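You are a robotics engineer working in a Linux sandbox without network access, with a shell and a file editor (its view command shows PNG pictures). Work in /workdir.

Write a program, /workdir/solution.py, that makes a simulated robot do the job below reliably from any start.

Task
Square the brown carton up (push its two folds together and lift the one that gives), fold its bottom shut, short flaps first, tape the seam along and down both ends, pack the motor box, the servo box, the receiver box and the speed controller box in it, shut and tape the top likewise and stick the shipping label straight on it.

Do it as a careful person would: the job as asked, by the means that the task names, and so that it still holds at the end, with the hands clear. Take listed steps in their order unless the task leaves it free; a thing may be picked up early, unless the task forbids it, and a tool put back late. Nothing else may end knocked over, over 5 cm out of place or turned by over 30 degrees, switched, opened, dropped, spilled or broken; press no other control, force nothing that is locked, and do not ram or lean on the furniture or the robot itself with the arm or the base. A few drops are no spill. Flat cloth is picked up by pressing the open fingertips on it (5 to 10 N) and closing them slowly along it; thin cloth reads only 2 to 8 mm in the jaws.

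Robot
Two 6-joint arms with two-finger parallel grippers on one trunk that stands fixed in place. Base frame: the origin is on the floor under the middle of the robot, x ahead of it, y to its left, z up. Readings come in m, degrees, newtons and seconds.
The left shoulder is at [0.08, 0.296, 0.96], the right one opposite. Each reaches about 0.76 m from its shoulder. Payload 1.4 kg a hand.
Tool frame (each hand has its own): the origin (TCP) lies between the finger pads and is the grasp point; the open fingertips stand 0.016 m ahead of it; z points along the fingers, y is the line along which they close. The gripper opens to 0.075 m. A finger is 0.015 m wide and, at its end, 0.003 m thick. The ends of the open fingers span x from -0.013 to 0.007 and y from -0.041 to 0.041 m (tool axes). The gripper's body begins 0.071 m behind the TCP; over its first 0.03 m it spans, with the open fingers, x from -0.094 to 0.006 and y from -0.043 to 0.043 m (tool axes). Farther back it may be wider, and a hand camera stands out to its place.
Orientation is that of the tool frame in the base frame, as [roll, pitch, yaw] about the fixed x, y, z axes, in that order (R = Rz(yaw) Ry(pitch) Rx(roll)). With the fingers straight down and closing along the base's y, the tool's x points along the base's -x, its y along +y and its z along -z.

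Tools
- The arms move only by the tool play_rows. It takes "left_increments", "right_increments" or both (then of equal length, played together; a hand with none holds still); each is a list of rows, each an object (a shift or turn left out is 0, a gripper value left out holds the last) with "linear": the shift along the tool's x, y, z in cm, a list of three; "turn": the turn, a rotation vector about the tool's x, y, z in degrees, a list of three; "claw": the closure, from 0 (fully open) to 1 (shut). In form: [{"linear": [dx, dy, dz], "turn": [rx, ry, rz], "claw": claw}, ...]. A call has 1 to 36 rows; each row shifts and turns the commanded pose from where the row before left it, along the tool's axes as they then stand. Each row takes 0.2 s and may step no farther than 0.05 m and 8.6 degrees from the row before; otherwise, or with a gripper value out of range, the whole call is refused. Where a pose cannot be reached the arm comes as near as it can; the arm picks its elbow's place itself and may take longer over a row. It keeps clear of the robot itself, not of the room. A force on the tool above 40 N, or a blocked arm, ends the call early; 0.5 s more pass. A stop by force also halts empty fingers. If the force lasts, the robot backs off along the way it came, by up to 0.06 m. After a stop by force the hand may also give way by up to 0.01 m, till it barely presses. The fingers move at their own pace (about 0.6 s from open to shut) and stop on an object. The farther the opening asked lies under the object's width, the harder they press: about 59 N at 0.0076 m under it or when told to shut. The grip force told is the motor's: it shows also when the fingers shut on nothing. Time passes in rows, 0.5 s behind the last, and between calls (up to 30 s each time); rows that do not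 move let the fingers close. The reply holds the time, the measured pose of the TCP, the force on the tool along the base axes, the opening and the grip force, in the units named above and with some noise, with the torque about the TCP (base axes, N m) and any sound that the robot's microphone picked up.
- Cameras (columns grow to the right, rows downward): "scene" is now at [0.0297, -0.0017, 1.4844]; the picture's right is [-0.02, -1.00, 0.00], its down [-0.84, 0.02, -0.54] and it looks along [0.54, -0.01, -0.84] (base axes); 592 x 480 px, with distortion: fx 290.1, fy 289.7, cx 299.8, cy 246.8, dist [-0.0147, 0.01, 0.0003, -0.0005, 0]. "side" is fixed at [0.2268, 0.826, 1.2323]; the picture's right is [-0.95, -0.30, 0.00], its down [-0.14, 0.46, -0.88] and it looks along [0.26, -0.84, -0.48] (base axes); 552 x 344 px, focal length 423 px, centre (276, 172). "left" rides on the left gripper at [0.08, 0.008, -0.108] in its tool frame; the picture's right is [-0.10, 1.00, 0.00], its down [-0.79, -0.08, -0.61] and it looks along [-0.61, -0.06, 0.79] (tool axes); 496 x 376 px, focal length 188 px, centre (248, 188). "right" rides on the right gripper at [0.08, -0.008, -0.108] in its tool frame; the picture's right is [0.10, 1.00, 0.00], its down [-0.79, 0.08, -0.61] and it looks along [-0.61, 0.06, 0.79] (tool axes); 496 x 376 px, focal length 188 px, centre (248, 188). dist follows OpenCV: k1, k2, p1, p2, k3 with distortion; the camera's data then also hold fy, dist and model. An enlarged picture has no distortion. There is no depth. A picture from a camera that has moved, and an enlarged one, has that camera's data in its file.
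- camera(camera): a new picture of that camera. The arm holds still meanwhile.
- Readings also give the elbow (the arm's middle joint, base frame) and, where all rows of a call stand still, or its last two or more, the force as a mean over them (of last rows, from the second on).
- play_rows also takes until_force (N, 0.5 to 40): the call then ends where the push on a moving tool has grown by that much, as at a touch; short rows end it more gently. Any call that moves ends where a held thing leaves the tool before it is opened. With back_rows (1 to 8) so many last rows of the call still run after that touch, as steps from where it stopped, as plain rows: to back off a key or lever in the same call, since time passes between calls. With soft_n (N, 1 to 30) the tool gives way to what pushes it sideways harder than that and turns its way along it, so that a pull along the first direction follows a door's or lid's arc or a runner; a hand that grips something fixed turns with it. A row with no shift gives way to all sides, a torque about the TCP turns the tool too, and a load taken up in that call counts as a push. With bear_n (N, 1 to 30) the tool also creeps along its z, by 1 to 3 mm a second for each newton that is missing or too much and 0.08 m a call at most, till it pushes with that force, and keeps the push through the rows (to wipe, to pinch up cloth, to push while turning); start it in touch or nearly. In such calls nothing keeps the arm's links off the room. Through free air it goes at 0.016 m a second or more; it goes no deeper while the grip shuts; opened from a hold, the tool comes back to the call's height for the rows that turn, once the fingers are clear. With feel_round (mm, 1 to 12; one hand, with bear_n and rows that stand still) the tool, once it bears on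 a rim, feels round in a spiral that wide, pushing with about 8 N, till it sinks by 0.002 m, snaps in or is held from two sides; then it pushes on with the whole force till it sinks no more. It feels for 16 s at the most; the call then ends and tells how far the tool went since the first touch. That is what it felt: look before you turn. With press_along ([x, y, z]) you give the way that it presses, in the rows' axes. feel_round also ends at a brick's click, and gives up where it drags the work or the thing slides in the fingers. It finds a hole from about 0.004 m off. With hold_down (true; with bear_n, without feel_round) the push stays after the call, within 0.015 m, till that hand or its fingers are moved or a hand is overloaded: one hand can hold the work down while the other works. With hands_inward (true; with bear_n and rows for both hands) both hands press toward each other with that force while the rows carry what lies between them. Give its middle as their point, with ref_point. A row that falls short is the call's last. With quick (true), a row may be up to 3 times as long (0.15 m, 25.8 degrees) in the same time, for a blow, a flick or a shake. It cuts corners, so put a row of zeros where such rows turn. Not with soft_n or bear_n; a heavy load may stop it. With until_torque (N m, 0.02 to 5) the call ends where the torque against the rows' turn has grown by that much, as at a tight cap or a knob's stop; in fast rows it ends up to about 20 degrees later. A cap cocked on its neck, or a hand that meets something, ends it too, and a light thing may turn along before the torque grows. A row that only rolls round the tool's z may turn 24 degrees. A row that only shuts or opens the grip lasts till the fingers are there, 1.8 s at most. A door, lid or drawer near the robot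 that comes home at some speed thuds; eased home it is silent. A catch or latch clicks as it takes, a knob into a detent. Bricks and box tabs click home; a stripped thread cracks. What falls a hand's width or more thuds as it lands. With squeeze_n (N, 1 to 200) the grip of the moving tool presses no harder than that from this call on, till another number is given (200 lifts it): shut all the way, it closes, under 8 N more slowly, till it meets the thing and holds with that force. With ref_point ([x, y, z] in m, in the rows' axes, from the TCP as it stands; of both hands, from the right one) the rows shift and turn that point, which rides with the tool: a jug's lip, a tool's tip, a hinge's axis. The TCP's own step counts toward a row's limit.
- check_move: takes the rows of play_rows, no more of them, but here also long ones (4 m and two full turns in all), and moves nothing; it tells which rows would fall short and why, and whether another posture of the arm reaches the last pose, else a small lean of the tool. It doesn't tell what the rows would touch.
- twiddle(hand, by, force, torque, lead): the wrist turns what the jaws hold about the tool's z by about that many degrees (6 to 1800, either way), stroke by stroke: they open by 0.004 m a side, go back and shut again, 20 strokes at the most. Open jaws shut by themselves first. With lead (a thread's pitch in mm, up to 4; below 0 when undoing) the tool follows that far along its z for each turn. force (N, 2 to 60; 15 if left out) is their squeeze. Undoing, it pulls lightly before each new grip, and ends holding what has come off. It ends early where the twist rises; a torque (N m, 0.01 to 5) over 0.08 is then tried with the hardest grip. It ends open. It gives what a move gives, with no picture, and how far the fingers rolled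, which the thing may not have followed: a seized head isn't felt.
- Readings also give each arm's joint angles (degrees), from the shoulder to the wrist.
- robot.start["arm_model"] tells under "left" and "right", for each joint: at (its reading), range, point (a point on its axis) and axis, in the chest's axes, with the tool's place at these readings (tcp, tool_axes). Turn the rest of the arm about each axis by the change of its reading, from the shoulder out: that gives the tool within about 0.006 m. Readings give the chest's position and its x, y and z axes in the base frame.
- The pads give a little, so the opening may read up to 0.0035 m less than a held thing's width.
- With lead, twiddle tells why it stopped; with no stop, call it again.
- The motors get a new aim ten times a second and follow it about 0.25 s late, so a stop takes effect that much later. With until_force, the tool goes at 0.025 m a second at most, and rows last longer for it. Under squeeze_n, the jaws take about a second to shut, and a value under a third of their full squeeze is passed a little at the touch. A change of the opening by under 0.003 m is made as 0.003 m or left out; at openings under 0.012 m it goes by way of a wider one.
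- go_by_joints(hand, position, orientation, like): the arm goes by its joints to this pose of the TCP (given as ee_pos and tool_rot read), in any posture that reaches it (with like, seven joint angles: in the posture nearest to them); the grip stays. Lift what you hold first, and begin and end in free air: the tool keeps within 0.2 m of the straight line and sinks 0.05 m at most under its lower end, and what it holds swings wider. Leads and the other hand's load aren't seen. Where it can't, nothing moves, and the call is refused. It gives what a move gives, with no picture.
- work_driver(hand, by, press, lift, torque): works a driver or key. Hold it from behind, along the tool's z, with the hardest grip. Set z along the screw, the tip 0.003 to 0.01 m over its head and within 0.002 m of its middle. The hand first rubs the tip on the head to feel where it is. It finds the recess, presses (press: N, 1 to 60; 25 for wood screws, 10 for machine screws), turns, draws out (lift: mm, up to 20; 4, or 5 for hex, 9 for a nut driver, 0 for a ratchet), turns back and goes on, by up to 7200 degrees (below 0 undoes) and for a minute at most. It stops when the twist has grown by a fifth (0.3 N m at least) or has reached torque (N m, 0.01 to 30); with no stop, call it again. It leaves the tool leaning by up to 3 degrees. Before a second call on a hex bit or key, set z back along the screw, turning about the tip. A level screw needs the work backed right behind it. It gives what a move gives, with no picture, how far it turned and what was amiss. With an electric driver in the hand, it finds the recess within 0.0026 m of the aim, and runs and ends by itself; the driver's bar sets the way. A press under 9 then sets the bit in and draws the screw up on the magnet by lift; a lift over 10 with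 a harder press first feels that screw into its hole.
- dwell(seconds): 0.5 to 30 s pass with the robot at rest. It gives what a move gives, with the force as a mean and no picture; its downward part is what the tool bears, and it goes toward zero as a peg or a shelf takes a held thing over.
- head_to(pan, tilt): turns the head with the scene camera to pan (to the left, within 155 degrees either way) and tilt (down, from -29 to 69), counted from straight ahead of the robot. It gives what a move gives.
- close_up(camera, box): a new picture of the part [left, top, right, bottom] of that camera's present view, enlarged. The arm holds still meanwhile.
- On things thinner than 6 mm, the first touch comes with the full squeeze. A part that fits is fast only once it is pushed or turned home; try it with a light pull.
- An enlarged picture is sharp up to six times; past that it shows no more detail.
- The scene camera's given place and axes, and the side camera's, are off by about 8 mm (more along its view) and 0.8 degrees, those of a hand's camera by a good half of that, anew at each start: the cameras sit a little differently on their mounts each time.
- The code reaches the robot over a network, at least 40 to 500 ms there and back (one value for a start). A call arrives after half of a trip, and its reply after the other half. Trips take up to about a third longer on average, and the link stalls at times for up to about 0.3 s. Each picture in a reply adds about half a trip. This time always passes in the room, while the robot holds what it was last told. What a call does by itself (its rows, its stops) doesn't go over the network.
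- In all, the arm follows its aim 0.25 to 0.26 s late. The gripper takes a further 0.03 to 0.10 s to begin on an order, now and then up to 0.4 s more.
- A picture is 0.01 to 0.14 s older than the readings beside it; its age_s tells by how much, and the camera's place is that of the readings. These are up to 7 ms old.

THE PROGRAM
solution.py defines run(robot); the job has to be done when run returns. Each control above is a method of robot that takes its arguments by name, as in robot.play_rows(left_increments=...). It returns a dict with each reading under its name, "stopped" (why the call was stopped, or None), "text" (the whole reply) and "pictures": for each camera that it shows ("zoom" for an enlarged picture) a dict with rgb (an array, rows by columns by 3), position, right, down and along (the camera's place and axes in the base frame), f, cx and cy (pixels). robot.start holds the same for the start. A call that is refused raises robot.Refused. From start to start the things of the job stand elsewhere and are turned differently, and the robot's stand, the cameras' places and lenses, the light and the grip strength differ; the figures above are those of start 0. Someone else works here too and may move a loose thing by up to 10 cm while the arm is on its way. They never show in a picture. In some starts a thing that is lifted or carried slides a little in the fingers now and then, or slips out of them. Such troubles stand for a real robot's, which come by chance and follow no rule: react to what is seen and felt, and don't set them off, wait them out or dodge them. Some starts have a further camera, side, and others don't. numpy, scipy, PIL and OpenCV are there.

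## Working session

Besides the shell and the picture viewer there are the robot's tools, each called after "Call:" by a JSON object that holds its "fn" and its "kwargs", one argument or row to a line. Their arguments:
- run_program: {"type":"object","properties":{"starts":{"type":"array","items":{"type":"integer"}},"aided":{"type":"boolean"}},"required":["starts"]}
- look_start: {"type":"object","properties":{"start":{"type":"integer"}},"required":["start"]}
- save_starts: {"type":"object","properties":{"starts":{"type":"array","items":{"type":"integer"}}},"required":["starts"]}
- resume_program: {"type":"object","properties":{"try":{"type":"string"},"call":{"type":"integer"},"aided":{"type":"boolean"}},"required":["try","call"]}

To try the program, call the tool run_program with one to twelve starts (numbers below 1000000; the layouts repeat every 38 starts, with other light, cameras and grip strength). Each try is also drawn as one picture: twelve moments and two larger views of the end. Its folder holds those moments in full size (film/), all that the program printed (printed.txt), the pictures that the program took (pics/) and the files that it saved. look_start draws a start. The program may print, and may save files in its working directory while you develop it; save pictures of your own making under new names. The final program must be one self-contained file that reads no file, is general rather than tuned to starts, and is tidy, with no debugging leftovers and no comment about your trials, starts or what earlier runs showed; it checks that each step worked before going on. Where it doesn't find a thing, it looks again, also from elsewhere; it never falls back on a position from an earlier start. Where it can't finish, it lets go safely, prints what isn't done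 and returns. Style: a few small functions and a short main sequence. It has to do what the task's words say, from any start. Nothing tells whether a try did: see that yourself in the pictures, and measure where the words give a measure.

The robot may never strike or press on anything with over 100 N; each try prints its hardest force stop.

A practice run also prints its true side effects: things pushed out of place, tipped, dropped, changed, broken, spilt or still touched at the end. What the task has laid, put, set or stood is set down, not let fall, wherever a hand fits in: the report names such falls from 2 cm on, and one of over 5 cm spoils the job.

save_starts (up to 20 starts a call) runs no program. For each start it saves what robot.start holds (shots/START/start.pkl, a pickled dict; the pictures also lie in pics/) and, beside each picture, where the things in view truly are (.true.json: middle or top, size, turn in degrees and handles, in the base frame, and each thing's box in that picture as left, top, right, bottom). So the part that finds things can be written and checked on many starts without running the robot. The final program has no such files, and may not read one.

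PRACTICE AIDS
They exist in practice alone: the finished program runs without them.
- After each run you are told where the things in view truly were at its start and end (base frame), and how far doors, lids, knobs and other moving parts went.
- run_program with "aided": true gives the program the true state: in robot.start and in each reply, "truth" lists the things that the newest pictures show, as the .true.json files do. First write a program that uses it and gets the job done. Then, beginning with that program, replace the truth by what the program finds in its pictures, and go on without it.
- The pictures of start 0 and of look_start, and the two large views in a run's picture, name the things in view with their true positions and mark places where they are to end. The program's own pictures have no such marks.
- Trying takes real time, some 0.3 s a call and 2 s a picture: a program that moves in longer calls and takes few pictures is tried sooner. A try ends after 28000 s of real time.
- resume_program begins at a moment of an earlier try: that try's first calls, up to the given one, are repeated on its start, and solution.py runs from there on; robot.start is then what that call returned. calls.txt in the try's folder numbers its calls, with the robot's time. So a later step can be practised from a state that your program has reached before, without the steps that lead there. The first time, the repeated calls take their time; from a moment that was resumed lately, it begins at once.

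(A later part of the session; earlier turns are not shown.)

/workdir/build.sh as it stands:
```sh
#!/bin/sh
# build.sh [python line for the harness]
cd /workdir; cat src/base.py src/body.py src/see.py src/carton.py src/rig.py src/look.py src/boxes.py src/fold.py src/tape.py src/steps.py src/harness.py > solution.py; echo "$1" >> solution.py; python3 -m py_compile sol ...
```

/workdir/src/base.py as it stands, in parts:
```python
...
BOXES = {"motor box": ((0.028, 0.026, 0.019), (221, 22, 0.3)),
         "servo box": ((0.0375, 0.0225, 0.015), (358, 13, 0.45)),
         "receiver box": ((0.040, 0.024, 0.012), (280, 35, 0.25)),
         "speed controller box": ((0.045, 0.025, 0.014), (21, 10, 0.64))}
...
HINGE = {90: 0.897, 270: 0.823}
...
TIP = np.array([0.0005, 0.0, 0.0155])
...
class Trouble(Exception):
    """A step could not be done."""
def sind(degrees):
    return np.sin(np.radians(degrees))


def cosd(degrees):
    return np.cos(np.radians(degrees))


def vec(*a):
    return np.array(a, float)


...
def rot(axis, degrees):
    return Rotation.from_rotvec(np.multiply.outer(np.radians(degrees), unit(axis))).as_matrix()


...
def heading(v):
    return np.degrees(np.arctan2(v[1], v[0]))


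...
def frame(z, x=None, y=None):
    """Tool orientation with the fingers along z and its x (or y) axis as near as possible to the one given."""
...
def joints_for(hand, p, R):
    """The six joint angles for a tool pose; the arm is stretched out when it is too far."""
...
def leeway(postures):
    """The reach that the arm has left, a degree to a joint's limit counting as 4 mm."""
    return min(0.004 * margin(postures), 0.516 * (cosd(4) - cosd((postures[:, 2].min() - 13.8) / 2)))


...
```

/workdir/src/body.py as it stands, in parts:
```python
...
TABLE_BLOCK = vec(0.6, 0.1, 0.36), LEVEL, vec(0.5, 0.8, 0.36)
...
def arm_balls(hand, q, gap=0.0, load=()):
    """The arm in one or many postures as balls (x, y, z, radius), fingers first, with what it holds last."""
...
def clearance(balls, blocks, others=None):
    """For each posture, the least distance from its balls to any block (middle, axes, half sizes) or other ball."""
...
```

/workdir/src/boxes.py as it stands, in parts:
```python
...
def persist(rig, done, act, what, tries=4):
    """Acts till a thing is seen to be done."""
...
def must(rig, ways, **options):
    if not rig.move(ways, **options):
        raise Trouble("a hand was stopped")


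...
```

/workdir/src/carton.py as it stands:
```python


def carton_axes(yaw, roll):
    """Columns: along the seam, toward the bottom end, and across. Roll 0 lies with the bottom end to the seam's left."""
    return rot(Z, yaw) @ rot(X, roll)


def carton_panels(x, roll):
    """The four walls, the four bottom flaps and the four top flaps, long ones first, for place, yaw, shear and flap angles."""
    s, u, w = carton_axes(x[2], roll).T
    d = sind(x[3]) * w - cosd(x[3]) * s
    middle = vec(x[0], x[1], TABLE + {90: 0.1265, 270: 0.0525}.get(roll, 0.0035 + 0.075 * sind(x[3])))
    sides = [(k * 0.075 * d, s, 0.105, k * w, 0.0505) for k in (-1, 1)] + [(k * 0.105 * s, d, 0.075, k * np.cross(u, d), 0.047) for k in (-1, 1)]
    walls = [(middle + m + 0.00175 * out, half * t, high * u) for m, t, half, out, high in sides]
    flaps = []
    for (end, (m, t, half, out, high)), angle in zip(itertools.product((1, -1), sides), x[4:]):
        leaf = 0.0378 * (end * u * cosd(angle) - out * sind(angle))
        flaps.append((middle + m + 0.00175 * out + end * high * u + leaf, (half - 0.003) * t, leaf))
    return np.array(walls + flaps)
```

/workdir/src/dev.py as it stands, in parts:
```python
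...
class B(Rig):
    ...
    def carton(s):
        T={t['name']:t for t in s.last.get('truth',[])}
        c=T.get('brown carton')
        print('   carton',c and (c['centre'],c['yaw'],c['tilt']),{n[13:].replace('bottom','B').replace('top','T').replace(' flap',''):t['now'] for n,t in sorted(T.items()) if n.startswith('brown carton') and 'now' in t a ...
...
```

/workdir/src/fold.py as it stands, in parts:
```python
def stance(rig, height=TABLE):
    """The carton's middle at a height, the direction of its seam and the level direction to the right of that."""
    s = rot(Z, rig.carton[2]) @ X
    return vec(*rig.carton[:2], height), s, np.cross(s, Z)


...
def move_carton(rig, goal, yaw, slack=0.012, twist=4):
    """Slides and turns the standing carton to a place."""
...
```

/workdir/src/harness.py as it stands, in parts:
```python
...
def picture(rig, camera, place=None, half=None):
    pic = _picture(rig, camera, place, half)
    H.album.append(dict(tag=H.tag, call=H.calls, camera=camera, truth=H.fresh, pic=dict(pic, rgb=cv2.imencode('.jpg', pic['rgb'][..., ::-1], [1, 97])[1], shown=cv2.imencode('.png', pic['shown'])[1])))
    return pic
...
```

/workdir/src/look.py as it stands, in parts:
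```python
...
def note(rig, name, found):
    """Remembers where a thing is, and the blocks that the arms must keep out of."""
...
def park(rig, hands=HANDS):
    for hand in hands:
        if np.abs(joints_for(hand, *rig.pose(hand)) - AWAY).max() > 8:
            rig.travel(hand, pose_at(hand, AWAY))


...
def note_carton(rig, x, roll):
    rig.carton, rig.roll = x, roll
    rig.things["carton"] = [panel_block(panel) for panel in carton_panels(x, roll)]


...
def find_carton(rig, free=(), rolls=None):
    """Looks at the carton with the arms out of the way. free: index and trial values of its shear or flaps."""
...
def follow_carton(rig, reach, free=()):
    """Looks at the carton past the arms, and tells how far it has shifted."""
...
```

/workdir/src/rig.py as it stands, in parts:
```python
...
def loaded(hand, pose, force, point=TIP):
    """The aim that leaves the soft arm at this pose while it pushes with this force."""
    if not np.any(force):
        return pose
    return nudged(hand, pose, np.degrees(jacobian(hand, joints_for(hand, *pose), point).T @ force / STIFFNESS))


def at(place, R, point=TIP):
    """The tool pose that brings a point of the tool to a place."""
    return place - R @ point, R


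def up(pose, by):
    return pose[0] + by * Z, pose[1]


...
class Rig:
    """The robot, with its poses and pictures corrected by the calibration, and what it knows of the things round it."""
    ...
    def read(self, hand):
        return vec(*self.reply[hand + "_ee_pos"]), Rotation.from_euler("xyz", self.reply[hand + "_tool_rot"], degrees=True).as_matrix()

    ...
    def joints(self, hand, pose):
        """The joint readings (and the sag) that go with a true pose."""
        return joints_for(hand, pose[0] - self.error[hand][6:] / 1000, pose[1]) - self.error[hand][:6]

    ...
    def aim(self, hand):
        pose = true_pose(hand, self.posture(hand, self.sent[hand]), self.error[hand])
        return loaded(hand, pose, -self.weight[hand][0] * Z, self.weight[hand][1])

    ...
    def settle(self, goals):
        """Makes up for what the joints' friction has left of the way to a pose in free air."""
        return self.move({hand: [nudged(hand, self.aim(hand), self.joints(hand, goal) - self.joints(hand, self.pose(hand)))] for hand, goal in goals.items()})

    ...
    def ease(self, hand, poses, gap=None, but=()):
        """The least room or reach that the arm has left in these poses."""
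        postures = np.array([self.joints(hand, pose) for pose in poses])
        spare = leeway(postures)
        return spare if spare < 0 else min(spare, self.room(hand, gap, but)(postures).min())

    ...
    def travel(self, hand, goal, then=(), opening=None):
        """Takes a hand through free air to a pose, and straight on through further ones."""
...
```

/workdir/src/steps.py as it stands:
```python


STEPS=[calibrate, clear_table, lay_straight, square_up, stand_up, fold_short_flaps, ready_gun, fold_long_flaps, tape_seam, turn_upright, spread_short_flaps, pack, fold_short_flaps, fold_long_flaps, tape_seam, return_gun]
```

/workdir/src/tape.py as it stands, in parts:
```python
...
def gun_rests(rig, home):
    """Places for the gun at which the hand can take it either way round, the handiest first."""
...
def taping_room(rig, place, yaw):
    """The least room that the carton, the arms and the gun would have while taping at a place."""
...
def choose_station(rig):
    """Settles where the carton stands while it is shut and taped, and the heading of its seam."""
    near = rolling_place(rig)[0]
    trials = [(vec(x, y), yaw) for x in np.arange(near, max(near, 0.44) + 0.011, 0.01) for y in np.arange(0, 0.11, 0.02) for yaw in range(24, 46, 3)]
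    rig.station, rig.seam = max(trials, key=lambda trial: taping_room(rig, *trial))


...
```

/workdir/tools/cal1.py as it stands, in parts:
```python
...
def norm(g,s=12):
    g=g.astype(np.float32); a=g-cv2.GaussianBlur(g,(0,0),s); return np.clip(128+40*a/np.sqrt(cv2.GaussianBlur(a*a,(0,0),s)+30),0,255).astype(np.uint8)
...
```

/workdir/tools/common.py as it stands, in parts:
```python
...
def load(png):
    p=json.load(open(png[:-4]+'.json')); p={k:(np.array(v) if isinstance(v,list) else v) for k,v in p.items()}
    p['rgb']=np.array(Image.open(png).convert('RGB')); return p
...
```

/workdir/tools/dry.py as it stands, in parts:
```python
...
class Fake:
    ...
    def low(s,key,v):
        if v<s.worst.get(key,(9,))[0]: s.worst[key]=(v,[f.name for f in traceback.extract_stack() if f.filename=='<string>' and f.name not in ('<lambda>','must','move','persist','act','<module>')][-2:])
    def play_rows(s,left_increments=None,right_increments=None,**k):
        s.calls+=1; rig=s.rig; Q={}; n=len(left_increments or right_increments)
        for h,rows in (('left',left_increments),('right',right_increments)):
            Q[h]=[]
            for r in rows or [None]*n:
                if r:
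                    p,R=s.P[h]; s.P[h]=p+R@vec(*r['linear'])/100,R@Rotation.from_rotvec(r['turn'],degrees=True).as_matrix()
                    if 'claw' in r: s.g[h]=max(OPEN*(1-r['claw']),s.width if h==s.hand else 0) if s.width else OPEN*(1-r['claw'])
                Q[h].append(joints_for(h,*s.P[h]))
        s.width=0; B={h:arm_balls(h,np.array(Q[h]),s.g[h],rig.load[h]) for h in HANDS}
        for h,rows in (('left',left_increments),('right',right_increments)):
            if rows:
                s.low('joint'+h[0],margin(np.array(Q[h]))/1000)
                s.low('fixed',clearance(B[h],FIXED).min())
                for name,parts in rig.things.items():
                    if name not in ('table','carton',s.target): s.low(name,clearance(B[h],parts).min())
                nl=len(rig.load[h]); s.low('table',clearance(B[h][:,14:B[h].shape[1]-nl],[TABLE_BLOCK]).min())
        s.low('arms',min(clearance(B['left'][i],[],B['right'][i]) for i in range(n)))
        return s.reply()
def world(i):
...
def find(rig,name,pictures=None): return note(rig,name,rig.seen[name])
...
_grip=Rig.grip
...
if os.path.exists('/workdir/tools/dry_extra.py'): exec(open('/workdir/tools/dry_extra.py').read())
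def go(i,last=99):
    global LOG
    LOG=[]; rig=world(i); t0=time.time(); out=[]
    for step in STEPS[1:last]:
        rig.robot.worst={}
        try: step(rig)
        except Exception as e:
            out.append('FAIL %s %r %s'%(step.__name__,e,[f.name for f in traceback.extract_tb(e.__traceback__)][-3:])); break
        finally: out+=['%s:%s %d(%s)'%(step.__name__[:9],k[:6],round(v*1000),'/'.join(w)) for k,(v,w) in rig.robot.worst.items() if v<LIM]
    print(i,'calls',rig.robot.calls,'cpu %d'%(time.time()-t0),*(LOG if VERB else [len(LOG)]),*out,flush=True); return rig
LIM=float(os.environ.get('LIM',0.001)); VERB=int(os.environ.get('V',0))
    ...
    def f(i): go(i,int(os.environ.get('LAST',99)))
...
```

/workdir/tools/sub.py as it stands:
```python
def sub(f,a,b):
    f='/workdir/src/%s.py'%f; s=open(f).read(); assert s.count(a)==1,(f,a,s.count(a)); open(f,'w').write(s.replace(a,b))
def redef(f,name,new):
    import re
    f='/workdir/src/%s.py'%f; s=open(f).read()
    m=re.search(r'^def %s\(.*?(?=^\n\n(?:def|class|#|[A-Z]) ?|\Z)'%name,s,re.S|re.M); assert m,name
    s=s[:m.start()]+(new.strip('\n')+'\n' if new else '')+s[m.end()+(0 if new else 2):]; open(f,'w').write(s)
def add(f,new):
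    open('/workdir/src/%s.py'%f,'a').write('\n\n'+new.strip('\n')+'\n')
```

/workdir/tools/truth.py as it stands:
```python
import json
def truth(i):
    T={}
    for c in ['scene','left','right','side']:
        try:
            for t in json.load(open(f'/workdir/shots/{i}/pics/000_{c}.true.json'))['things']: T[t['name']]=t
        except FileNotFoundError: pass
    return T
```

View /workdir/v/b.png

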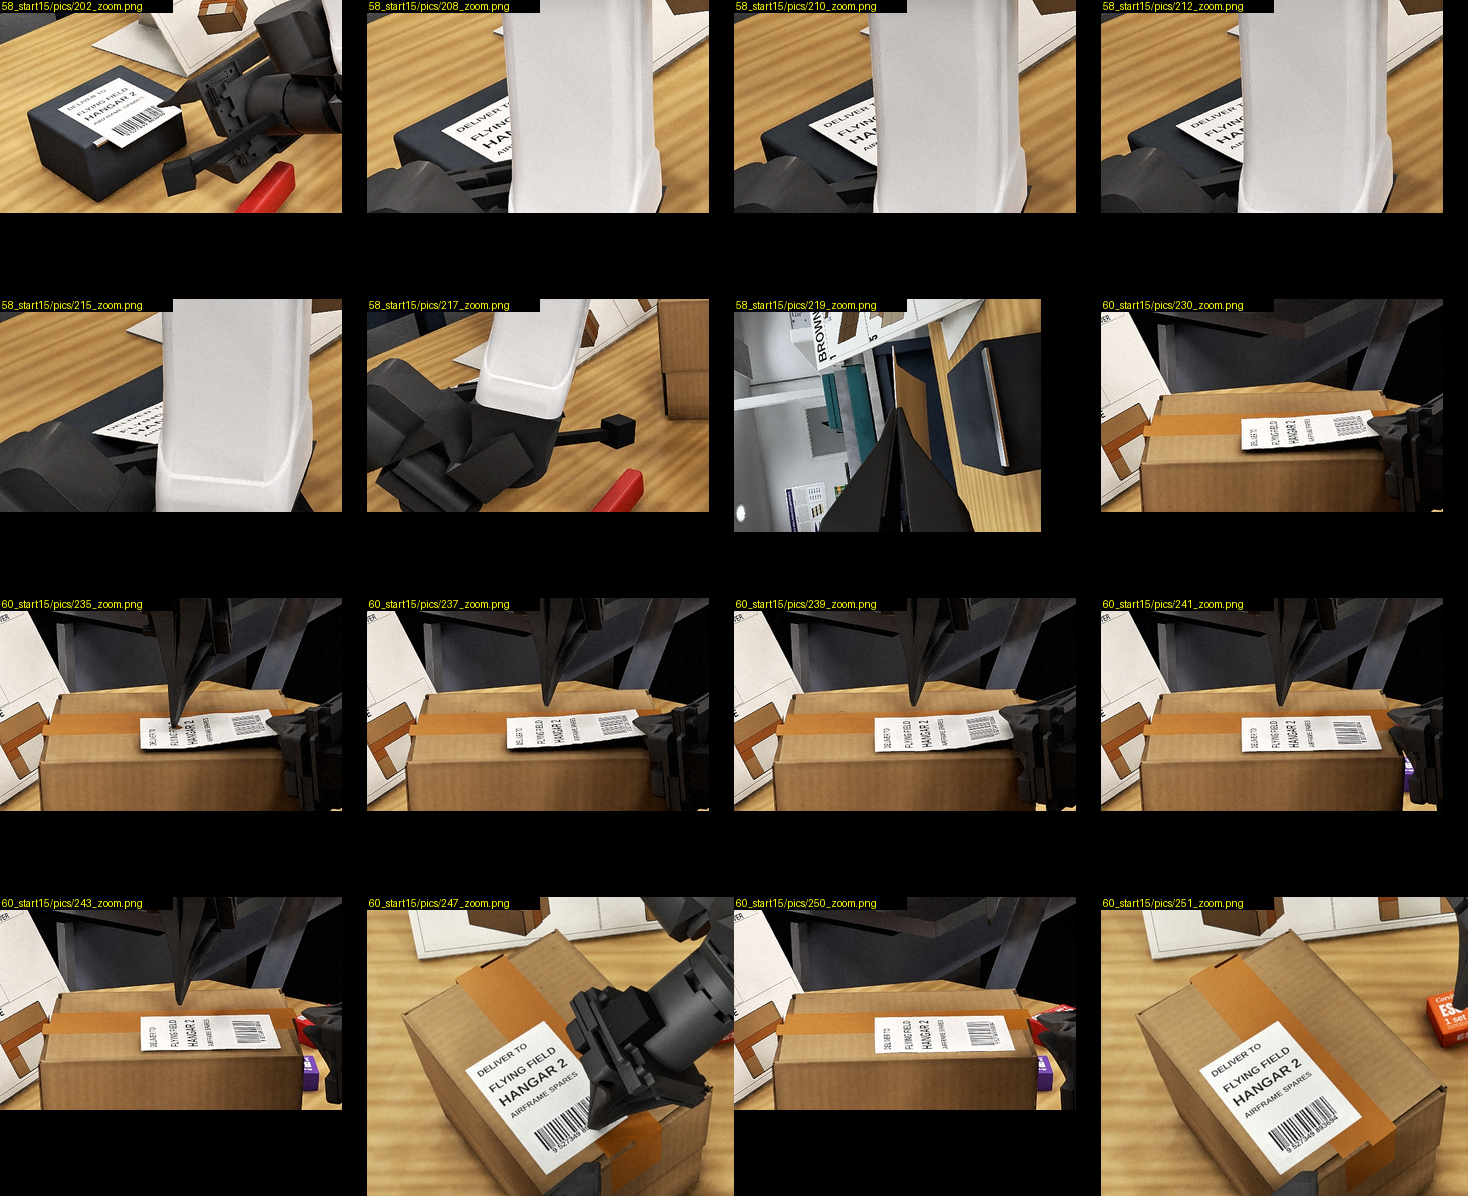

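```bash
cd /workdir && cat > /tmp/lab.py <<'EOF'
import sys; sys.argv=['x']; __name__='m'
exec(open('/workdir/tools/dry.py').read())
def lg(label,swing,bend,back=0.0,h=0.0):
    p,A=label
    return at(p+A@vec(-0.044-back,0,h),A@rot(Y,bend)@rot(Z,swing)@frame(X,y=-Z))
SW=range(-60,41,10); BE=(10,15,20,25,30,35,40,45)
def one(i):
    rig=world(i); choose_station(rig)
    for n in BOXES: del rig.things[n]
    note_carton(rig,np.r_[rig.station,rig.seam,90,[90]*8],270); L=rig.seen['label']; out=[]
    home=rig.seen['tape gun']
    for gun in (home,next(gun_rests(rig,home))):
        note(rig,'tape gun',gun); row=[]
        for sw in SW:
            row.append(next((b for b in BE if rig.ease('left',[lg(L,sw,b),lg(L,sw,b,0.03),lg(L,sw,b,0.03,0.07)],0.026,['right','feeder'])>0.005),0))
        out.append(row)
    top,s,n=stance(rig,0.825); T=top-0.028*n,rot(Z,rig.seam)
    out.append([next((b for b in BE if rig.ease('left',[lg(T,sw,b,0,0.012),lg(T,sw,b,0.025,0.012),lg(T,sw,b,0,0.08)],0.012,['right','carton'])>0.005),0) for sw in SW])
    return '%2d '%i+' | '.join(' '.join('%2d'%b if b else ' .' for b in r) for r in out)+' L %s %d'%(L[0][:2].round(2),heading(L[1][:,0]))
print('   '+' | '.join([' '.join('%2d'%(s//10) for s in SW)]*3))
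for i in range(38): print(one(i),flush=True)
EOF
time python3 /tmp/lab.py
```

```text
   -6 -5 -4 -3 -2 -1  0  1  2  3  4 | -6 -5 -4 -3 -2 -1  0  1  2  3  4 | -6 -5 -4 -3 -2 -1  0  1  2  3  4
 0  . 20 10 10 10 10 15 20 25 25 25 |  . 10 15 15 20 20 20 20 25 25 25 |  .  .  .  .  .  .  .  .  .  .  . L [0.56 0.4 ] -5
 1  .  .  . 30 25 20 10 10 10 10 15 |  .  .  . 10 10 10 10 10 10 15 15 |  .  .  .  .  .  .  .  .  .  .  . L [0.67 0.36] -19
 2  .  . 15 20 25 25 30 30 25  .  . | 25 20 20 20 25 25 30 30 25  .  . |  .  .  .  .  .  .  .  .  .  .  . L [0.51 0.27] 0
 3  .  .  . 40 30 20 20 25 40  .  . | 10 10 15 10 15 20 20 25 40  .  . |  .  .  .  .  .  .  .  .  .  .  . L [0.58 0.31] -3
 4  .  .  . 40 30 20 10 15 15 20 25 |  .  . 15 15 10 20 20 20 20 20 25 |  .  .  .  .  .  .  .  .  .  .  . L [0.58 0.41] -15
 5  .  .  . 40 30 25 25 30 30 30  . | 40 35 40 35 30 25 25 30 30 30  . |  .  .  .  .  .  .  .  .  .  .  . L [0.51 0.38] 0
 6  .  .  . 40 30 20 20 25 30 30  . |  . 15 15 15 20 20 20 25 30 30  . |  .  .  .  .  .  .  .  .  .  .  . L [0.52 0.32] -15
 7  .  . 35 25 20 25 30 30 30  .  . | 20 15 20 20 20 25 30 30 30  .  . |  .  .  .  .  .  .  .  .  .  .  . L [0.52 0.27] -3
 8  .  .  . 35 20 20 25 25 40  .  . | 25 20 20 20 20 20 25 25 40  .  . |  .  .  .  .  .  .  .  .  .  .  . L [0.54 0.32] 0
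 9 10 15 20 20 25 25 25 30 40  .  . | 20 15 20 20 25 25 25 30 40  .  . |  .  .  .  .  .  .  .  .  .  .  . L [0.58 0.34] 19
10  .  .  . 40 30 20 25 25 40  .  . | 10 15 15 10 15 20 25 25 40  .  . |  .  .  .  .  .  .  .  .  .  .  . L [0.56 0.33] 0
11  .  . 35 25 20 15 20 25 25 45  . |  . 10 15 20 25 25 20 25 25 45  . |  .  .  .  .  .  .  .  .  .  .  . L [0.55 0.38] -2
12  .  .  . 40 30 10 10 10 15 15 20 |  .  . 25 30 30 25 20 20 20 20 20 |  .  .  .  .  .  .  .  .  .  .  . L [0.61 0.48] 0
13  .  .  . 15 15 20 20 25 40  .  . | 10 10 10 10 15 20 20 25 40  .  . |  .  .  .  .  .  .  .  .  .  .  . L [0.56 0.31] -4
14  .  . 45 15 10 15 20 25 25 25 25 |  . 20 30 25 25 25 20 25 25 25 25 |  .  .  .  .  .  .  .  .  .  .  . L [0.54 0.41] -1
15  .  .  . 35 10 15 20 25 25 45  . | 25 15 15 15 20 25 20 25 25 45  . |  .  .  .  .  .  .  .  .  .  .  . L [0.56 0.38] -1
16  .  .  . 40 30 10 15 15 20 25 25 |  .  . 40 35 30 25 20 20 20 25 25 |  .  .  .  .  .  .  .  .  .  .  . L [0.56 0.48] 0
17  .  . 45 15 20 20 20 30 40  .  . | 10 10 10 15 20 20 20 30 40  .  . |  .  .  .  .  .  .  .  .  .  .  . L [0.59 0.27] 1
18  .  . 35 25 15 15 20 25 30 30 35 |  . 15 20 15 25 15 20 25 30 30 35 |  .  .  .  .  .  .  .  .  .  .  . L [0.5  0.31] -13
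19  .  .  . 40 25 15 25 30 40  .  . | 10 15 15 10 15 15 25 30 40  .  . |  .  .  .  .  .  .  .  .  .  .  . L [0.61 0.33] 0
20  .  . 35 25 20 20 25 25 35  .  . | 10 15 15 10 15 20 25 25 35  .  . |  .  .  .  .  .  .  .  .  .  .  . L [0.55 0.31] -4
21  . 30 10 10 20 25 25 30 35 35 35 |  . 40 10 10 20 25 25 30 35 35 35 |  .  .  .  .  .  .  .  .  .  .  . L [0.45 0.42] 4
22  .  .  . 35 15 10 15 30 30 35 20 | 10 10 10 10 10 10 15 30 30 35 20 |  .  .  .  .  .  .  .  .  .  .  . L [0.64 0.32] -2
23  .  .  . 25 10 10 10 15 20 20 25 |  .  . 15 15 10 20 20 20 20 20 25 |  .  .  .  .  .  .  .  .  .  .  . L [0.58 0.42] -9
24  .  .  . 40 15 10 15 20 25 25 25 |  . 35 35 35 30 25 20 20 25 25 25 |  .  .  .  .  .  .  .  .  .  .  . L [0.55 0.42] -2
25  .  . 35 25 20 15 20 25 25 30 30 |  .  .  . 40 30 25 20 25 25 30 30 |  .  .  .  .  .  .  .  .  .  .  . L [0.53 0.42] 2
26  .  .  . 40 30 20 25 30 40  .  . | 10 15 15 10 10 15 25 30 40  .  . |  .  .  .  .  .  .  .  .  .  .  . L [0.61 0.33] 0
27  .  . 35 25 15 15 20 20 25 25 45 |  . 35 35 35 30 25 20 20 25 25 45 |  .  .  .  .  .  .  .  .  .  .  . L [0.57 0.4 ] -1
28  .  .  . 35 15 20 25 25 40  .  . | 10 15 15 10 15 20 25 25 40  .  . |  .  .  .  .  .  .  .  .  .  .  . L [0.56 0.33] 0
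29  .  .  . 40 30 25 15 15 20 20 20 |  . 20 25 25 25 25 20 20 20 20 20 |  .  .  .  .  .  .  .  .  .  .  . L [0.61 0.43] 0
30  .  .  . 25 20 15 15 15 20 20 45 |  .  . 15 25 25 25 20 20 20 20 45 |  .  .  .  .  .  .  .  .  .  .  . L [0.6  0.37] -12
31  .  .  . 10 10 10 10 10 10 10 20 | 10 10 10 10 10 10 10 10 10 10 20 |  .  .  .  .  .  .  .  .  .  .  . L [0.68 0.37] 6
32  .  .  . 40 30 20 10 15 15 15 10 | 10 10 15 15 10 10 10 15 15 15 10 |  .  .  .  .  .  .  .  .  .  .  . L [0.66 0.33] 0
33  .  .  . 40 20 10 10 10 10 15 10 |  .  . 20 15 25 20 20 20 20 20 10 |  .  .  .  .  .  .  .  .  .  .  . L [0.66 0.43] 0
34  .  . 35 25 20 15 20 25 25 30 30 |  . 35 40 35 30 25 20 25 25 30 30 |  .  .  .  .  .  .  .  .  .  .  . L [0.52 0.43] -1
35  .  .  . 40 30 25 20 15 20 20 20 |  . 20 25 25 25 25 20 20 20 20 20 |  .  .  .  .  .  .  .  .  .  .  . L [0.61 0.43] 0
36  .  .  . 40 30 25 25 30 35 40 40 | 10 10 10 10 10 15 25 30 35 40 40 |  .  .  .  .  .  .  .  .  .  .  . L [0.63 0.32] 3
37  .  .  . 40 30 15 20 25 30  .  . |  . 10 15 15 15 15 20 25 30  .  . |  .  .  .  .  .  .  .  .  .  .  . L [0.53 0.31] -10
real	0m46.773s
user	0m46.513s
sys	0m0.163s
```

```bash
cd /workdir && cat > /tmp/lab.py <<'EOF'
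import sys; sys.argv=['x']; __name__='m'
exec(open('/workdir/tools/dry.py').read())
def lg(label,swing,bend,fl,back=0.0,h=0.0):
    p,A=label
    return at(p+A@vec(-0.044-back,0,h),A@rot(Y,bend)@rot(Z,swing)@frame(X,y=fl*Z))
SW=range(-60,41,10); BE=(10,15,20,25,30,35,40,45)
fmt=lambda out:' | '.join(' '.join('%2d'%b if b else ' .' for b in r) for r in out)
def one(i):
    rig=world(i); choose_station(rig)
    for n in BOXES: del rig.things[n]
    note_carton(rig,np.r_[rig.station,rig.seam,90,[90]*8],270); L=rig.seen['label']; out=[]
    out.append([next((b for b in BE if rig.ease('left',[lg(L,sw,b,1),lg(L,sw,b,1,0.03),lg(L,sw,b,1,0.03,0.07)],0.026,['right','feeder'])>0.005),0) for sw in SW])
    print(i,fmt(out),rig.station,rig.seam)
    if i in (0,5,32):
      for yaw,turn in ((rig.seam,0),(rig.seam,-180),(60,0),(90,-180),(110,-180),(130,-180),(150,-180)):
        note_carton(rig,np.r_[rig.station,yaw,90,[90]*8],270)
        top,s,n=stance(rig,0.825); T=top-0.028*n,rot(Z,yaw+turn)
        print('   yaw',yaw,turn,fmt([[next((b for b in BE if rig.ease('left',[lg(T,sw,b,fl,0,0.012),lg(T,sw,b,fl,0.025,0.012),lg(T,sw,b,fl,0,0.08)],0.012,['right'])>0.002),0) for sw in SW] for fl in (-1,1)]))
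print('   '+' | '.join([' '.join('%2d'%(s//10) for s in SW)]*2))
for i in (0,1,2,5,9,12,21,32,36): one(i)
EOF
time python3 /tmp/lab.py
```

```text
   -6 -5 -4 -3 -2 -1  0  1  2  3  4 | -6 -5 -4 -3 -2 -1  0  1  2  3  4
0  .  .  . 10 15 20 25 25 25 25 20 [0.415 0.1  ] 39
   yaw 39 0  .  .  .  .  .  .  .  .  .  .  . | 40 30 30 30 30 30 35 35  .  .  .
   yaw 39 -180  .  .  .  .  .  .  .  .  . 40 30 |  .  .  .  .  .  .  .  .  .  .  .
   yaw 60 0  .  .  .  .  .  .  .  .  .  .  . | 35 30 30 30 30 35  .  .  .  .  .
   yaw 90 -180  .  .  .  . 40 35 35 30 30 30 30 |  .  .  .  .  .  .  .  .  .  .  .
   yaw 110 -180  .  .  . 45 40 35 35 30 30 30 30 |  .  .  .  .  .  .  .  .  . 45  .
   yaw 130 -180  .  .  . 45 40 35 35 30 30 35 40 |  .  .  .  .  . 30 35 35 40 45  .
   yaw 150 -180  .  .  . 45 40 35 35 30 30 30  . |  .  . 30 30 30 35 35 35 40 45  .
1  .  .  . 10 10 10 10 10 10 10 10 [0.429 0.08 ] 39
2  . 20 25 30 30 30 25 25 20  .  . [0.425 0.04 ] 36
5  .  .  . 20 25 25 30 30 30 25 20 [0.415 0.1  ] 39
   yaw 39 0  .  .  .  .  .  .  .  .  .  .  . | 40 30 30 30 30 30 35 35  .  .  .
   yaw 39 -180  .  .  .  .  .  .  .  .  . 40 30 |  .  .  .  .  .  .  .  .  .  .  .
   yaw 60 0  .  .  .  .  .  .  .  .  .  .  . | 35 30 30 30 30 35  .  .  .  .  .
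   yaw 90 -180  .  .  .  . 40 35 35 30 30 30 30 |  .  .  .  .  .  .  .  .  .  .  .
   yaw 110 -180  .  .  . 45 40 35 35 30 30 30 30 |  .  .  .  .  .  .  .  .  . 45  .
   yaw 130 -180  .  .  . 45 40 35 35 30 30 35 40 |  .  .  .  .  . 30 35 35 40 45  .
   yaw 150 -180  .  .  . 45 40 35 35 30 30 30  . |  .  . 30 30 30 35 35 35 40 45  .
9 20 25 25 25 20 40  .  .  .  .  . [0.415 0.1  ] 39
12  .  .  . 10 10 15 15 15 15 15 10 [0.415 0.1  ] 39
21  .  .  .  . 25 30 35 35 35 30 25 [0.415 0.1  ] 39
32  . 30 15 10 15 15 15 10 10 15 35 [0.433 0.04 ] 36
   yaw 36 0  .  .  .  .  .  .  .  .  .  .  . | 35 30 30 30 30 30 35  .  .  .  .
   yaw 36 -180  .  .  .  .  .  .  .  .  . 40 30 |  .  .  .  .  .  .  .  .  .  .  .
   yaw 60 0  .  .  .  .  .  .  .  .  .  .  . | 35 30 30 30 30  .  .  .  .  .  .
   yaw 90 -180  .  .  .  . 40 35 35 30 30 30 30 |  .  .  .  .  .  .  .  .  .  .  .
   yaw 110 -180  .  .  . 45 40 35 35 30 30 30 30 |  .  .  .  .  .  .  . 35 40 45  .
   yaw 130 -180  .  .  . 45 40 35 35 30 30 30 30 |  .  .  .  . 30 30 35 35 40 45  .
   yaw 150 -180  .  .  . 45 40 35 35 30 30 30  . | 35 30 30 30 30 30 35 35 40 45  .
36  . 30 15 15 20 20 35 40 40 40 45 [0.415 0.08 ] 39
real	0m11.764s
user	0m11.853s
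sys	0m0.050s
```

```bash
cd /workdir && cat > src/label.py <<'EOF'


def label_grip(label, swing, bend, back=0.0, height=0.0):
    """The left hand's pose with one fingertip over and one under the label's near end, which it bends up."""
    middle, axes = label
    return at(middle + axes @ vec(-0.044 - back, 0, height), axes @ rot(Y, bend) @ rot(Z, swing) @ frame(X, y=Z))


def label_place(rig):
    top, s, n = stance(rig, HINGE[270] + 0.002)
    return top - 0.012 * s - 0.026 * n, rot(Z, rig.carton[2])


def least_bend(rig, label, swing):
    """The least bend of the label with which the hand has room at this place of it."""
    for bend in range(10, 46, 5):
        way = [label_grip(label, swing, bend, *step) for step in ((0, 0.003), (0.025, 0.003), (0.02, 0.07))]
        if rig.ease("left", way, 0.024, ["right", "feeder"]) > 0.002:
            return bend
    return 90


def take_label(rig):
    """Pinches the label's end where it stands out over the feeder and peels it off. Tells the fingers' swing."""
    park(rig)
    label = find(rig, "label")
    swing = min(range(-40, 11, 10), key=lambda swing: least_bend(rig, label, swing) + least_bend(rig, label_place(rig), swing) + abs(swing) / 20)
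    rig.travel("left", label_grip(label, swing, max(least_bend(rig, label, swing), 30), 0.02, 0.08), opening=0.024)
    near = spot_label(rig.picture("left", label[0], 0.12))
    if near is None or np.linalg.norm(near[0] - label[0]) > 0.03:
        raise Trouble("the label has been moved")
    grip = functools.partial(label_grip, note(rig, "label", near), swing, least_bend(rig, near, swing))
    must(rig, {"left": [grip(0.025, 0.03), grip(0.025)]}, step=0.02)
    rig.settle({"left": grip(0.025)})
    must(rig, {"left": [(rig.aim("left")[0] + 0.025 * near[1][:, 0], rig.aim("left")[1])]}, step=0.01)
    rig.grip("left", 0)
    must(rig, {"left": [grip(0, 0.01), grip(0.01, 0.03), grip(0.02, 0.09)]}, step=0.008)
    rig.load["left"] = np.array([(*(TIP + rot(Y, swing) @ vec(side, -0.15 * far, far)), 0.02) for side in (-0.025, 0.025) for far in (0.03, 0.06, 0.09)])
    return swing


def rubbing(rig, along, across, height=0.0, force=0.0):
    """The right hand's aim with its shut fingertips at a place on the label."""
    (middle, axes), lean = label_place(rig), rot(Z, rig.carton[2] - 105) @ X
    return loaded("right", at(middle + axes @ vec(along, across, 0.003 + height), frame(-Z * cosd(50) - lean * sind(50), x=lean)), -force * Z)


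def stick_label(rig):
    """Lays the label down, far end first, presses that end on, lets go of the other and rubs it all down."""
    swing = take_label(rig)
    for _ in range(3):
        grip = functools.partial(label_grip, label_place(rig), swing, least_bend(rig, label_place(rig), swing))
        rig.travel("left", grip(-0.025, 0.09))
        if follow_carton(rig, 0.11) < 0.012:
            break
    grip = functools.partial(label_grip, label_place(rig), swing, least_bend(rig, label_place(rig), swing))
    rig.settle({"left": grip(-0.025, 0.09)})
    must(rig, {"left": [grip(-0.025, 0.065), grip(-0.015, 0.045), grip(-0.006, 0.025), grip(0, 0.007)]}, step=0.008)
    rig.load["left"] = ()
    rig.travel("right", rubbing(rig, 0.035, 0, 0.04), opening=0)
    must(rig, {"right": [rubbing(rig, 0.035, 0, 0.005), rubbing(rig, 0.035, 0, 0, 6)]}, step=0.01)
    rig.grip("left", 0.012)
    must(rig, {"left": [grip(0.026, 0.01), grip(0.03, 0.07)]}, step=0.008)
    park(rig, ["left"])
    strokes = (-0.046, 0), (-0.046, 0.024), (0.046, 0.024), (0.046, -0.024), (-0.046, -0.024)
    must(rig, {"right": [rubbing(rig, *spot, 0, 6) for spot in strokes] + [rubbing(rig, *strokes[-1], 0.05)]}, step=0.012)


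def labelled(rig):
    find_carton(rig)
    top = stance(rig, HINGE[270] + 0.002)[0]
    label = spot_label(rig.picture("scene", top, 0.16), top[2])
    return label is not None and np.linalg.norm(label[0] - top) < 0.07


def label_carton(rig):
    move_carton(rig, rig.station, rig.seam, 0.025, 8)
    persist(rig, lambda: labelled(rig), lambda: stick_label(rig), "the label is not on the carton", 3)
EOF
sed -i 's#src/tape.py src/steps.py#src/tape.py src/label.py src/steps.py#' build.sh
sed -i 's/return_gun\]/return_gun, label_carton]/' src/steps.py
cat > tools/dry_extra.py <<'EOF'
def spot_label(rig,*a): rig.robot.target='feeder'; return rig.seen['label']
def labelled(rig): park(rig); rig.k=getattr(rig,'k',0)+1; return rig.k>1
_g2=Rig.grip
def grip(rig,hand,opening,**k):
    if rig.robot.target=='feeder': return _grip(rig,hand,opening,**k)
    return _g2(rig,hand,opening,**k)
Rig.grip=grip
EOF
LIM=0.002 python3 tools/dry.py 0 2 5 9 15 21 32 36 2>&1 | cut -c1-600
```

```text
once more, since the left hand cannot reach [0.48 0.42 0.88]
0 calls 328 cpu 10 4 tape_seam:arms -1(run_tape/start_strip) tape_seam:arms -2(run_tape/start_strip)
once more, since the left hand cannot reach [0.69 0.22 1.03]
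2 calls 344 cpu 11 5 tape_seam:arms 1(run_tape/start_strip) tape_seam:arms 0(run_tape/start_strip) label_car:arms -68(label_carton/stick_label)
once more, since the left hand cannot reach [0.44 0.39 0.88]
5 calls 323 cpu 9 4 tape_seam:arms -1(run_tape/start_strip) tape_seam:arms -2(run_tape/start_strip)
9 calls 342 cpu 10 4 tape_seam:arms -1(run_tape/start_strip) pack:motor  1(take_box/pick_up) tape_seam:arms -2(run_tape/start_strip) label_car:jointl 2(take_label/settle) label_car:arms -22(label_carton/stick_label)
once more, since the left hand cannot reach [0.48 0.39 0.88]
15 calls 293 cpu 8 2 tape_seam:arms -1(run_tape/start_strip) tape_seam:arms -2(run_tape/start_strip)
21 calls 343 cpu 10 4 tape_seam:arms -1(run_tape/start_strip) pack:motor  1(take_box/pick_up) tape_seam:arms -2(run_tape/start_strip) label_car:arms -22(label_carton/stick_label)
once more, since the left hand cannot reach [0.69 0.22 1.03]
32 calls 308 cpu 12 2 tape_seam:jointl -2(finish_strip/roll_tape) tape_seam:arms 0(run_tape/start_strip) pack:motor  1(take_box/pick_up) tape_seam:arms -1(run_tape/start_strip) label_car:jointl 0(stick_label/take_label) label_car:arms -69(label_carton/stick_label)
36 calls 318 cpu 10 2 tape_seam:arms 1(run_tape/start_strip) tape_seam:arms 0(run_tape/start_strip) label_car:jointl 0(take_label/settle) label_car:arms -4(label_carton/stick_label)
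```

```bash
cd /workdir && python3 - <<'EOF'
s=open('/workdir/tools/dry.py').read()
s=s.replace("""        s.low('arms',min(clearance(B['left'][i],[],B['right'][i]) for i in range(n)))""","""        D=np.array([cdist(l[:,:3],r[:,:3])-l[:,3:]-r[:,3] for l,r in zip(B['left'],B['right'])]); s.low('arms',D.min())
        if VERB>1 and D.min()<LIM: print('  arms',s.calls,round(1000*D.min()),np.unravel_index(D.argmin(),D.shape),D.shape,'L' if left_increments else '','R' if right_increments else '')""")
s=s.replace("def go(i,last=99):","""_order=Rig.order
def order(rig,hand,pose):
    try: return _order(rig,hand,pose)
    except Trouble: print('  reach',hand,rig.joints(hand,pose).round(),[f.name for f in traceback.extract_stack() if f.filename=='<string>'][-5:]); raise
Rig.order=order
def go(i,last=99):""")
open('/workdir/tools/dry.py','w').write(s)
exec(open('/workdir/tools/sub.py').read())
sub('label','max(least_bend(rig, label, swing), 30), 0.02, 0.08)','least_bend(rig, label, swing), 0.02, 0.09)')
sub('label','(0.02, 0.07))]','(0.02, 0.09))]')
EOF
V=2 LIM=0.002 python3 tools/dry.py 0 2 32 21 2>&1 | cut -c1-400
```

```text
  arms 105 -1 (0, 38, 11) (5, 54, 38)  R
  arms 286 -2 (0, 38, 11) (5, 54, 38)  R
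  arms 340 -6 (5, 22, 19) (6, 38, 38)  R
  arms 341 -17 (4, 22, 22) (6, 38, 38)  R
  arms 342 -14 (0, 22, 22) (1, 38, 38) L 
  arms 343 -9 (0, 22, 22) (12, 38, 38) L 
0 calls 347 cpu 12 mot[41  3]>[ 34 -36] ser[ 43 -14]>[ 41 -40] spe[ 39 -30]>[ 40 -30] rec[ 61 -16]>[ 41 -33] tape_seam:arms -1(run_tape/start_strip) tape_seam:arms -2(run_tape/start_strip) label_car:arms -17(label_carton/stick_label)
  arms 112 1 (0, 38, 11) (5, 54, 38)  R
  reach left [-8. 76. 14. 15. 20. 46.] ['<lambda>', 'run_tape', 'finish_strip', 'roll_tape', 'move']
once more, since the left hand cannot reach [0.69 0.22 1.03]
  arms 284 0 (0, 38, 11) (5, 54, 38)  R
  arms 337 -33 (11, 30, 31) (12, 38, 38)  R
  arms 338 -51 (3, 30, 31) (6, 38, 38)  R
  arms 339 -50 (0, 30, 31) (1, 38, 38) L 
  arms 340 -68 (10, 29, 32) (12, 38, 38) L 
  arms 341 -35 (0, 29, 32) (23, 38, 38) L 
2 calls 344 cpu 13 mot[ 44 -27]>[ 36 -43] ser[ 30 -26]>[ 45 -45] spe[ 54 -28]>[ 28 -48] spe[ 28 -48]>[ 36 -34] rec[ 53 -38]>[ 36 -34] tape_seam:arms 1(run_tape/start_strip) tape_seam:arms 0(run_tape/start_strip) label_car:arms -68(label_carton/stick_label)
  arms 125 -1 (0, 38, 11) (5, 54, 38)  R
  arms 282 -2 (0, 38, 11) (5, 54, 38)  R
  arms 336 -14 (13, 22, 19) (14, 38, 38)  R
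  arms 337 -22 (1, 22, 19) (6, 38, 38)  R
  arms 338 -14 (0, 19, 22) (1, 38, 38) L 
  arms 339 -9 (0, 29, 31) (12, 38, 38) L 
21 calls 343 cpu 11 mot[ 45 -16]>[ 36 -33] ser[34 -7]>[ 42 -39] rec[ 49 -29]>[ 30 -39] spe[56 -8]>[ 30 -26] tape_seam:arms -1(run_tape/start_strip) pack:motor  1(take_box/pick_up) tape_seam:arms -2(run_tape/start_strip) label_car:arms -22(label_carton/stick_label)
  arms 78 0 (0, 38, 11) (5, 54, 38)  R
  reach left [-8. 76. 14. 15. 20. 46.] ['<lambda>', 'run_tape', 'finish_strip', 'roll_tape', 'move']
once more, since the left hand cannot reach [0.69 0.22 1.03]
  arms 247 -1 (0, 38, 11) (5, 54, 38)  R
  arms 300 -33 (11, 30, 31) (12, 38, 38)  R
  arms 301 -51 (3, 30, 31) (6, 38, 38)  R
  arms 302 -50 (0, 30, 31) (1, 38, 38) L 
  arms 303 -69 (10, 29, 32) (12, 38, 38) L 
  arms 304 -35 (0, 29, 31) (28, 38, 38) L 
32 calls 307 cpu 12 spe[72  0]>[ 38 -39] ser[ 66 -29]>[ 38 -39] tape_seam:jointl -2(finish_strip/roll_tape) tape_seam:arms 0(run_tape/start_strip) pack:motor  1(take_box/pick_up) tape_seam:arms -1(run_tape/start_strip) label_car:jointl 0(stick_label/take_label) label_car:arms -69(label_carton/stick_label)
```

```bash
cd /workdir && cat > /tmp/lab.py <<'EOF'
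import sys; sys.argv=['x']; __name__='m'
exec(open('/workdir/tools/dry.py').read())
def rub(rig,az,lean,along=0.035,h=0):
    (middle, axes), l = label_place(rig), rot(Z, rig.carton[2] + az) @ X
    return at(middle + axes @ vec(along, 0, 0.003 + h), frame(-Z * cosd(lean) - l * sind(lean), x=l))
for i in (0,2,32,21):
    rig=world(i); choose_station(rig); print(i,rig.edges,rig.station,rig.seam,'room',round(1000*taping_room(rig,rig.station,rig.seam)))
    for n in BOXES: del rig.things[n]
    note_carton(rig,np.r_[rig.station,rig.seam,90,[90]*8],270)
    for sw in range(-50,11,10):
        b=least_bend(rig,label_place(rig),sw); pb=least_bend(rig,rig.seen['label'],sw)
        if b==90: print('  ',sw,pb,'none'); continue
        L=arm_balls('left',np.array([joints_for('left',*label_grip(label_place(rig),sw,b,*s)) for s in ((0,0.007),(0.026,0.01),(0.03,0.07))]),0.012)
        res=[]
        for az,lean in itertools.product((-120,-105,-90,-75,-60,-45),(30,40,50,60,70)):
            q=np.array([joints_for('right',*rub(rig,az,lean,0.035,h)) for h in (0,0.04)])
            res.append((round(1000*min(leeway(q),clearance(L,[],arm_balls('right',q,0).reshape(-1,4)).min(),clearance(arm_balls('right',q,0)[:,14:],rig.things['card']+rig.things['carton']+[TABLE_BLOCK]).min())),az,lean))
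        print('  ',sw,pb,b,sorted(res)[::-1][:5])
EOF
python3 /tmp/lab.py; cat > /tmp/st.py <<'EOF'
import sys; sys.argv=['x']; __name__='m'
exec(open('/workdir/tools/dry.py').read())
for i in range(38):
    rig=world(i); choose_station(rig); print(i,np.round(rig.edges[0],3),rig.station,rig.seam,round(1000*taping_room(rig,rig.station,rig.seam)),end=' | ')
EOF
python3 /tmp/st.py
```

```text
0 (0.2440000000000001, -0.4399999999999997, 0.7880000000000014) [0.415 0.1  ] 39 room 32
   -50 90 none
   -40 90 none
   -30 10 none
   -20 15 none
   -10 20 none
   0 20 none
   10 25 none
2 (0.2480000000000001, -0.5879999999999999, 0.6090262717923108) [0.425 0.04 ] 36 room 26
   -50 20 none
   -40 25 none
   -30 25 none
   -20 30 none
   -10 30 none
   0 25 none
   10 25 none
32 (0.3480000000000002, -0.5199999999999998, 0.6880000000000013) [0.433 0.04 ] 36 room 20
   -50 10 none
   -40 10 none
   -30 10 none
   -20 10 none
   -10 10 none
   0 10 none
   10 10 none
21 (0.2640000000000001, -0.4279999999999997, 0.7840000000000014) [0.415 0.1  ] 39 room 32
   -50 90 none
   -40 90 none
   -30 90 none
   -20 25 none
   -10 30 none
   0 30 none
   10 35 none
0 0.244 [0.415 0.1  ] 39 32 | 1 0.344 [0.429 0.08 ] 39 26 | 2 0.248 [0.425 0.04 ] 36 26 | 3 0.256 [0.415 0.08 ] 39 30 | 4 0.268 [0.415 0.1  ] 39 32 | 5 0.188 [0.415 0.1  ] 39 32 | 6 0.212 [0.415 0.08 ] 39 28 | 7 0.248 [0.425 0.06 ] 36 26 | 8 0.272 [0.415 0.1  ] 39 30 | 9 0.248 [0.415 0.1  ] 39 32 | 10 0.248 [0.415 0.1  ] 39 32 | 11 0.24 [0.415 0.1  ] 39 32 | 12 0.3 [0.415 0.1  ] 39 32 | 13 0.232 [0.415 0.08 ] 39 30 | 14 0.252 [0.415 0.1  ] 39 32 | 15 0.252 [0.415 0.1  ] 39 32 | 16 0.272 [0.415 0.1  ] 39 32 | 17 0.268 [0.425 0.04 ] 36 26 | 18 0.212 [0.425 0.06 ] 36 28 | 19 0.308 [0.415 0.1  ] 39 32 | 20 0.256 [0.415 0.08 ] 39 30 | 21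 0.264 [0.415 0.1  ] 39 32 | 22 0.3 [0.415 0.08 ] 39 30 | 23 0.26 [0.415 0.1  ] 39 32 | 24 0.284 [0.415 0.1  ] 39 32 | 25 0.26 [0.415 0.1  ] 39 32 | 26 0.296 [0.415 0.1  ] 39 32 | 27 0.296 [0.415 0.1  ] 39 32 | 28 0.256 [0.415 0.1  ] 39 32 | 29 0.308 [0.415 0.1  ] 39 32 | 30 0.312 [0.415 0.1  ] 39 32 | 31 0.328 [0.423 0.1  ] 39 32 | 32 0.348 [0.433 0.04 ] 36 20 | 33 0.348 [0.433 0.04 ] 36 20 | 34 0.256 [0.415 0.1  ] 39 32 | 35 0.312 [0.415 0.1  ] 39 32 | 36 0.292 [0.415 0.08 ] 39 30 | 37 0.224 [0.415 0.08 ] 39 30 | 
```

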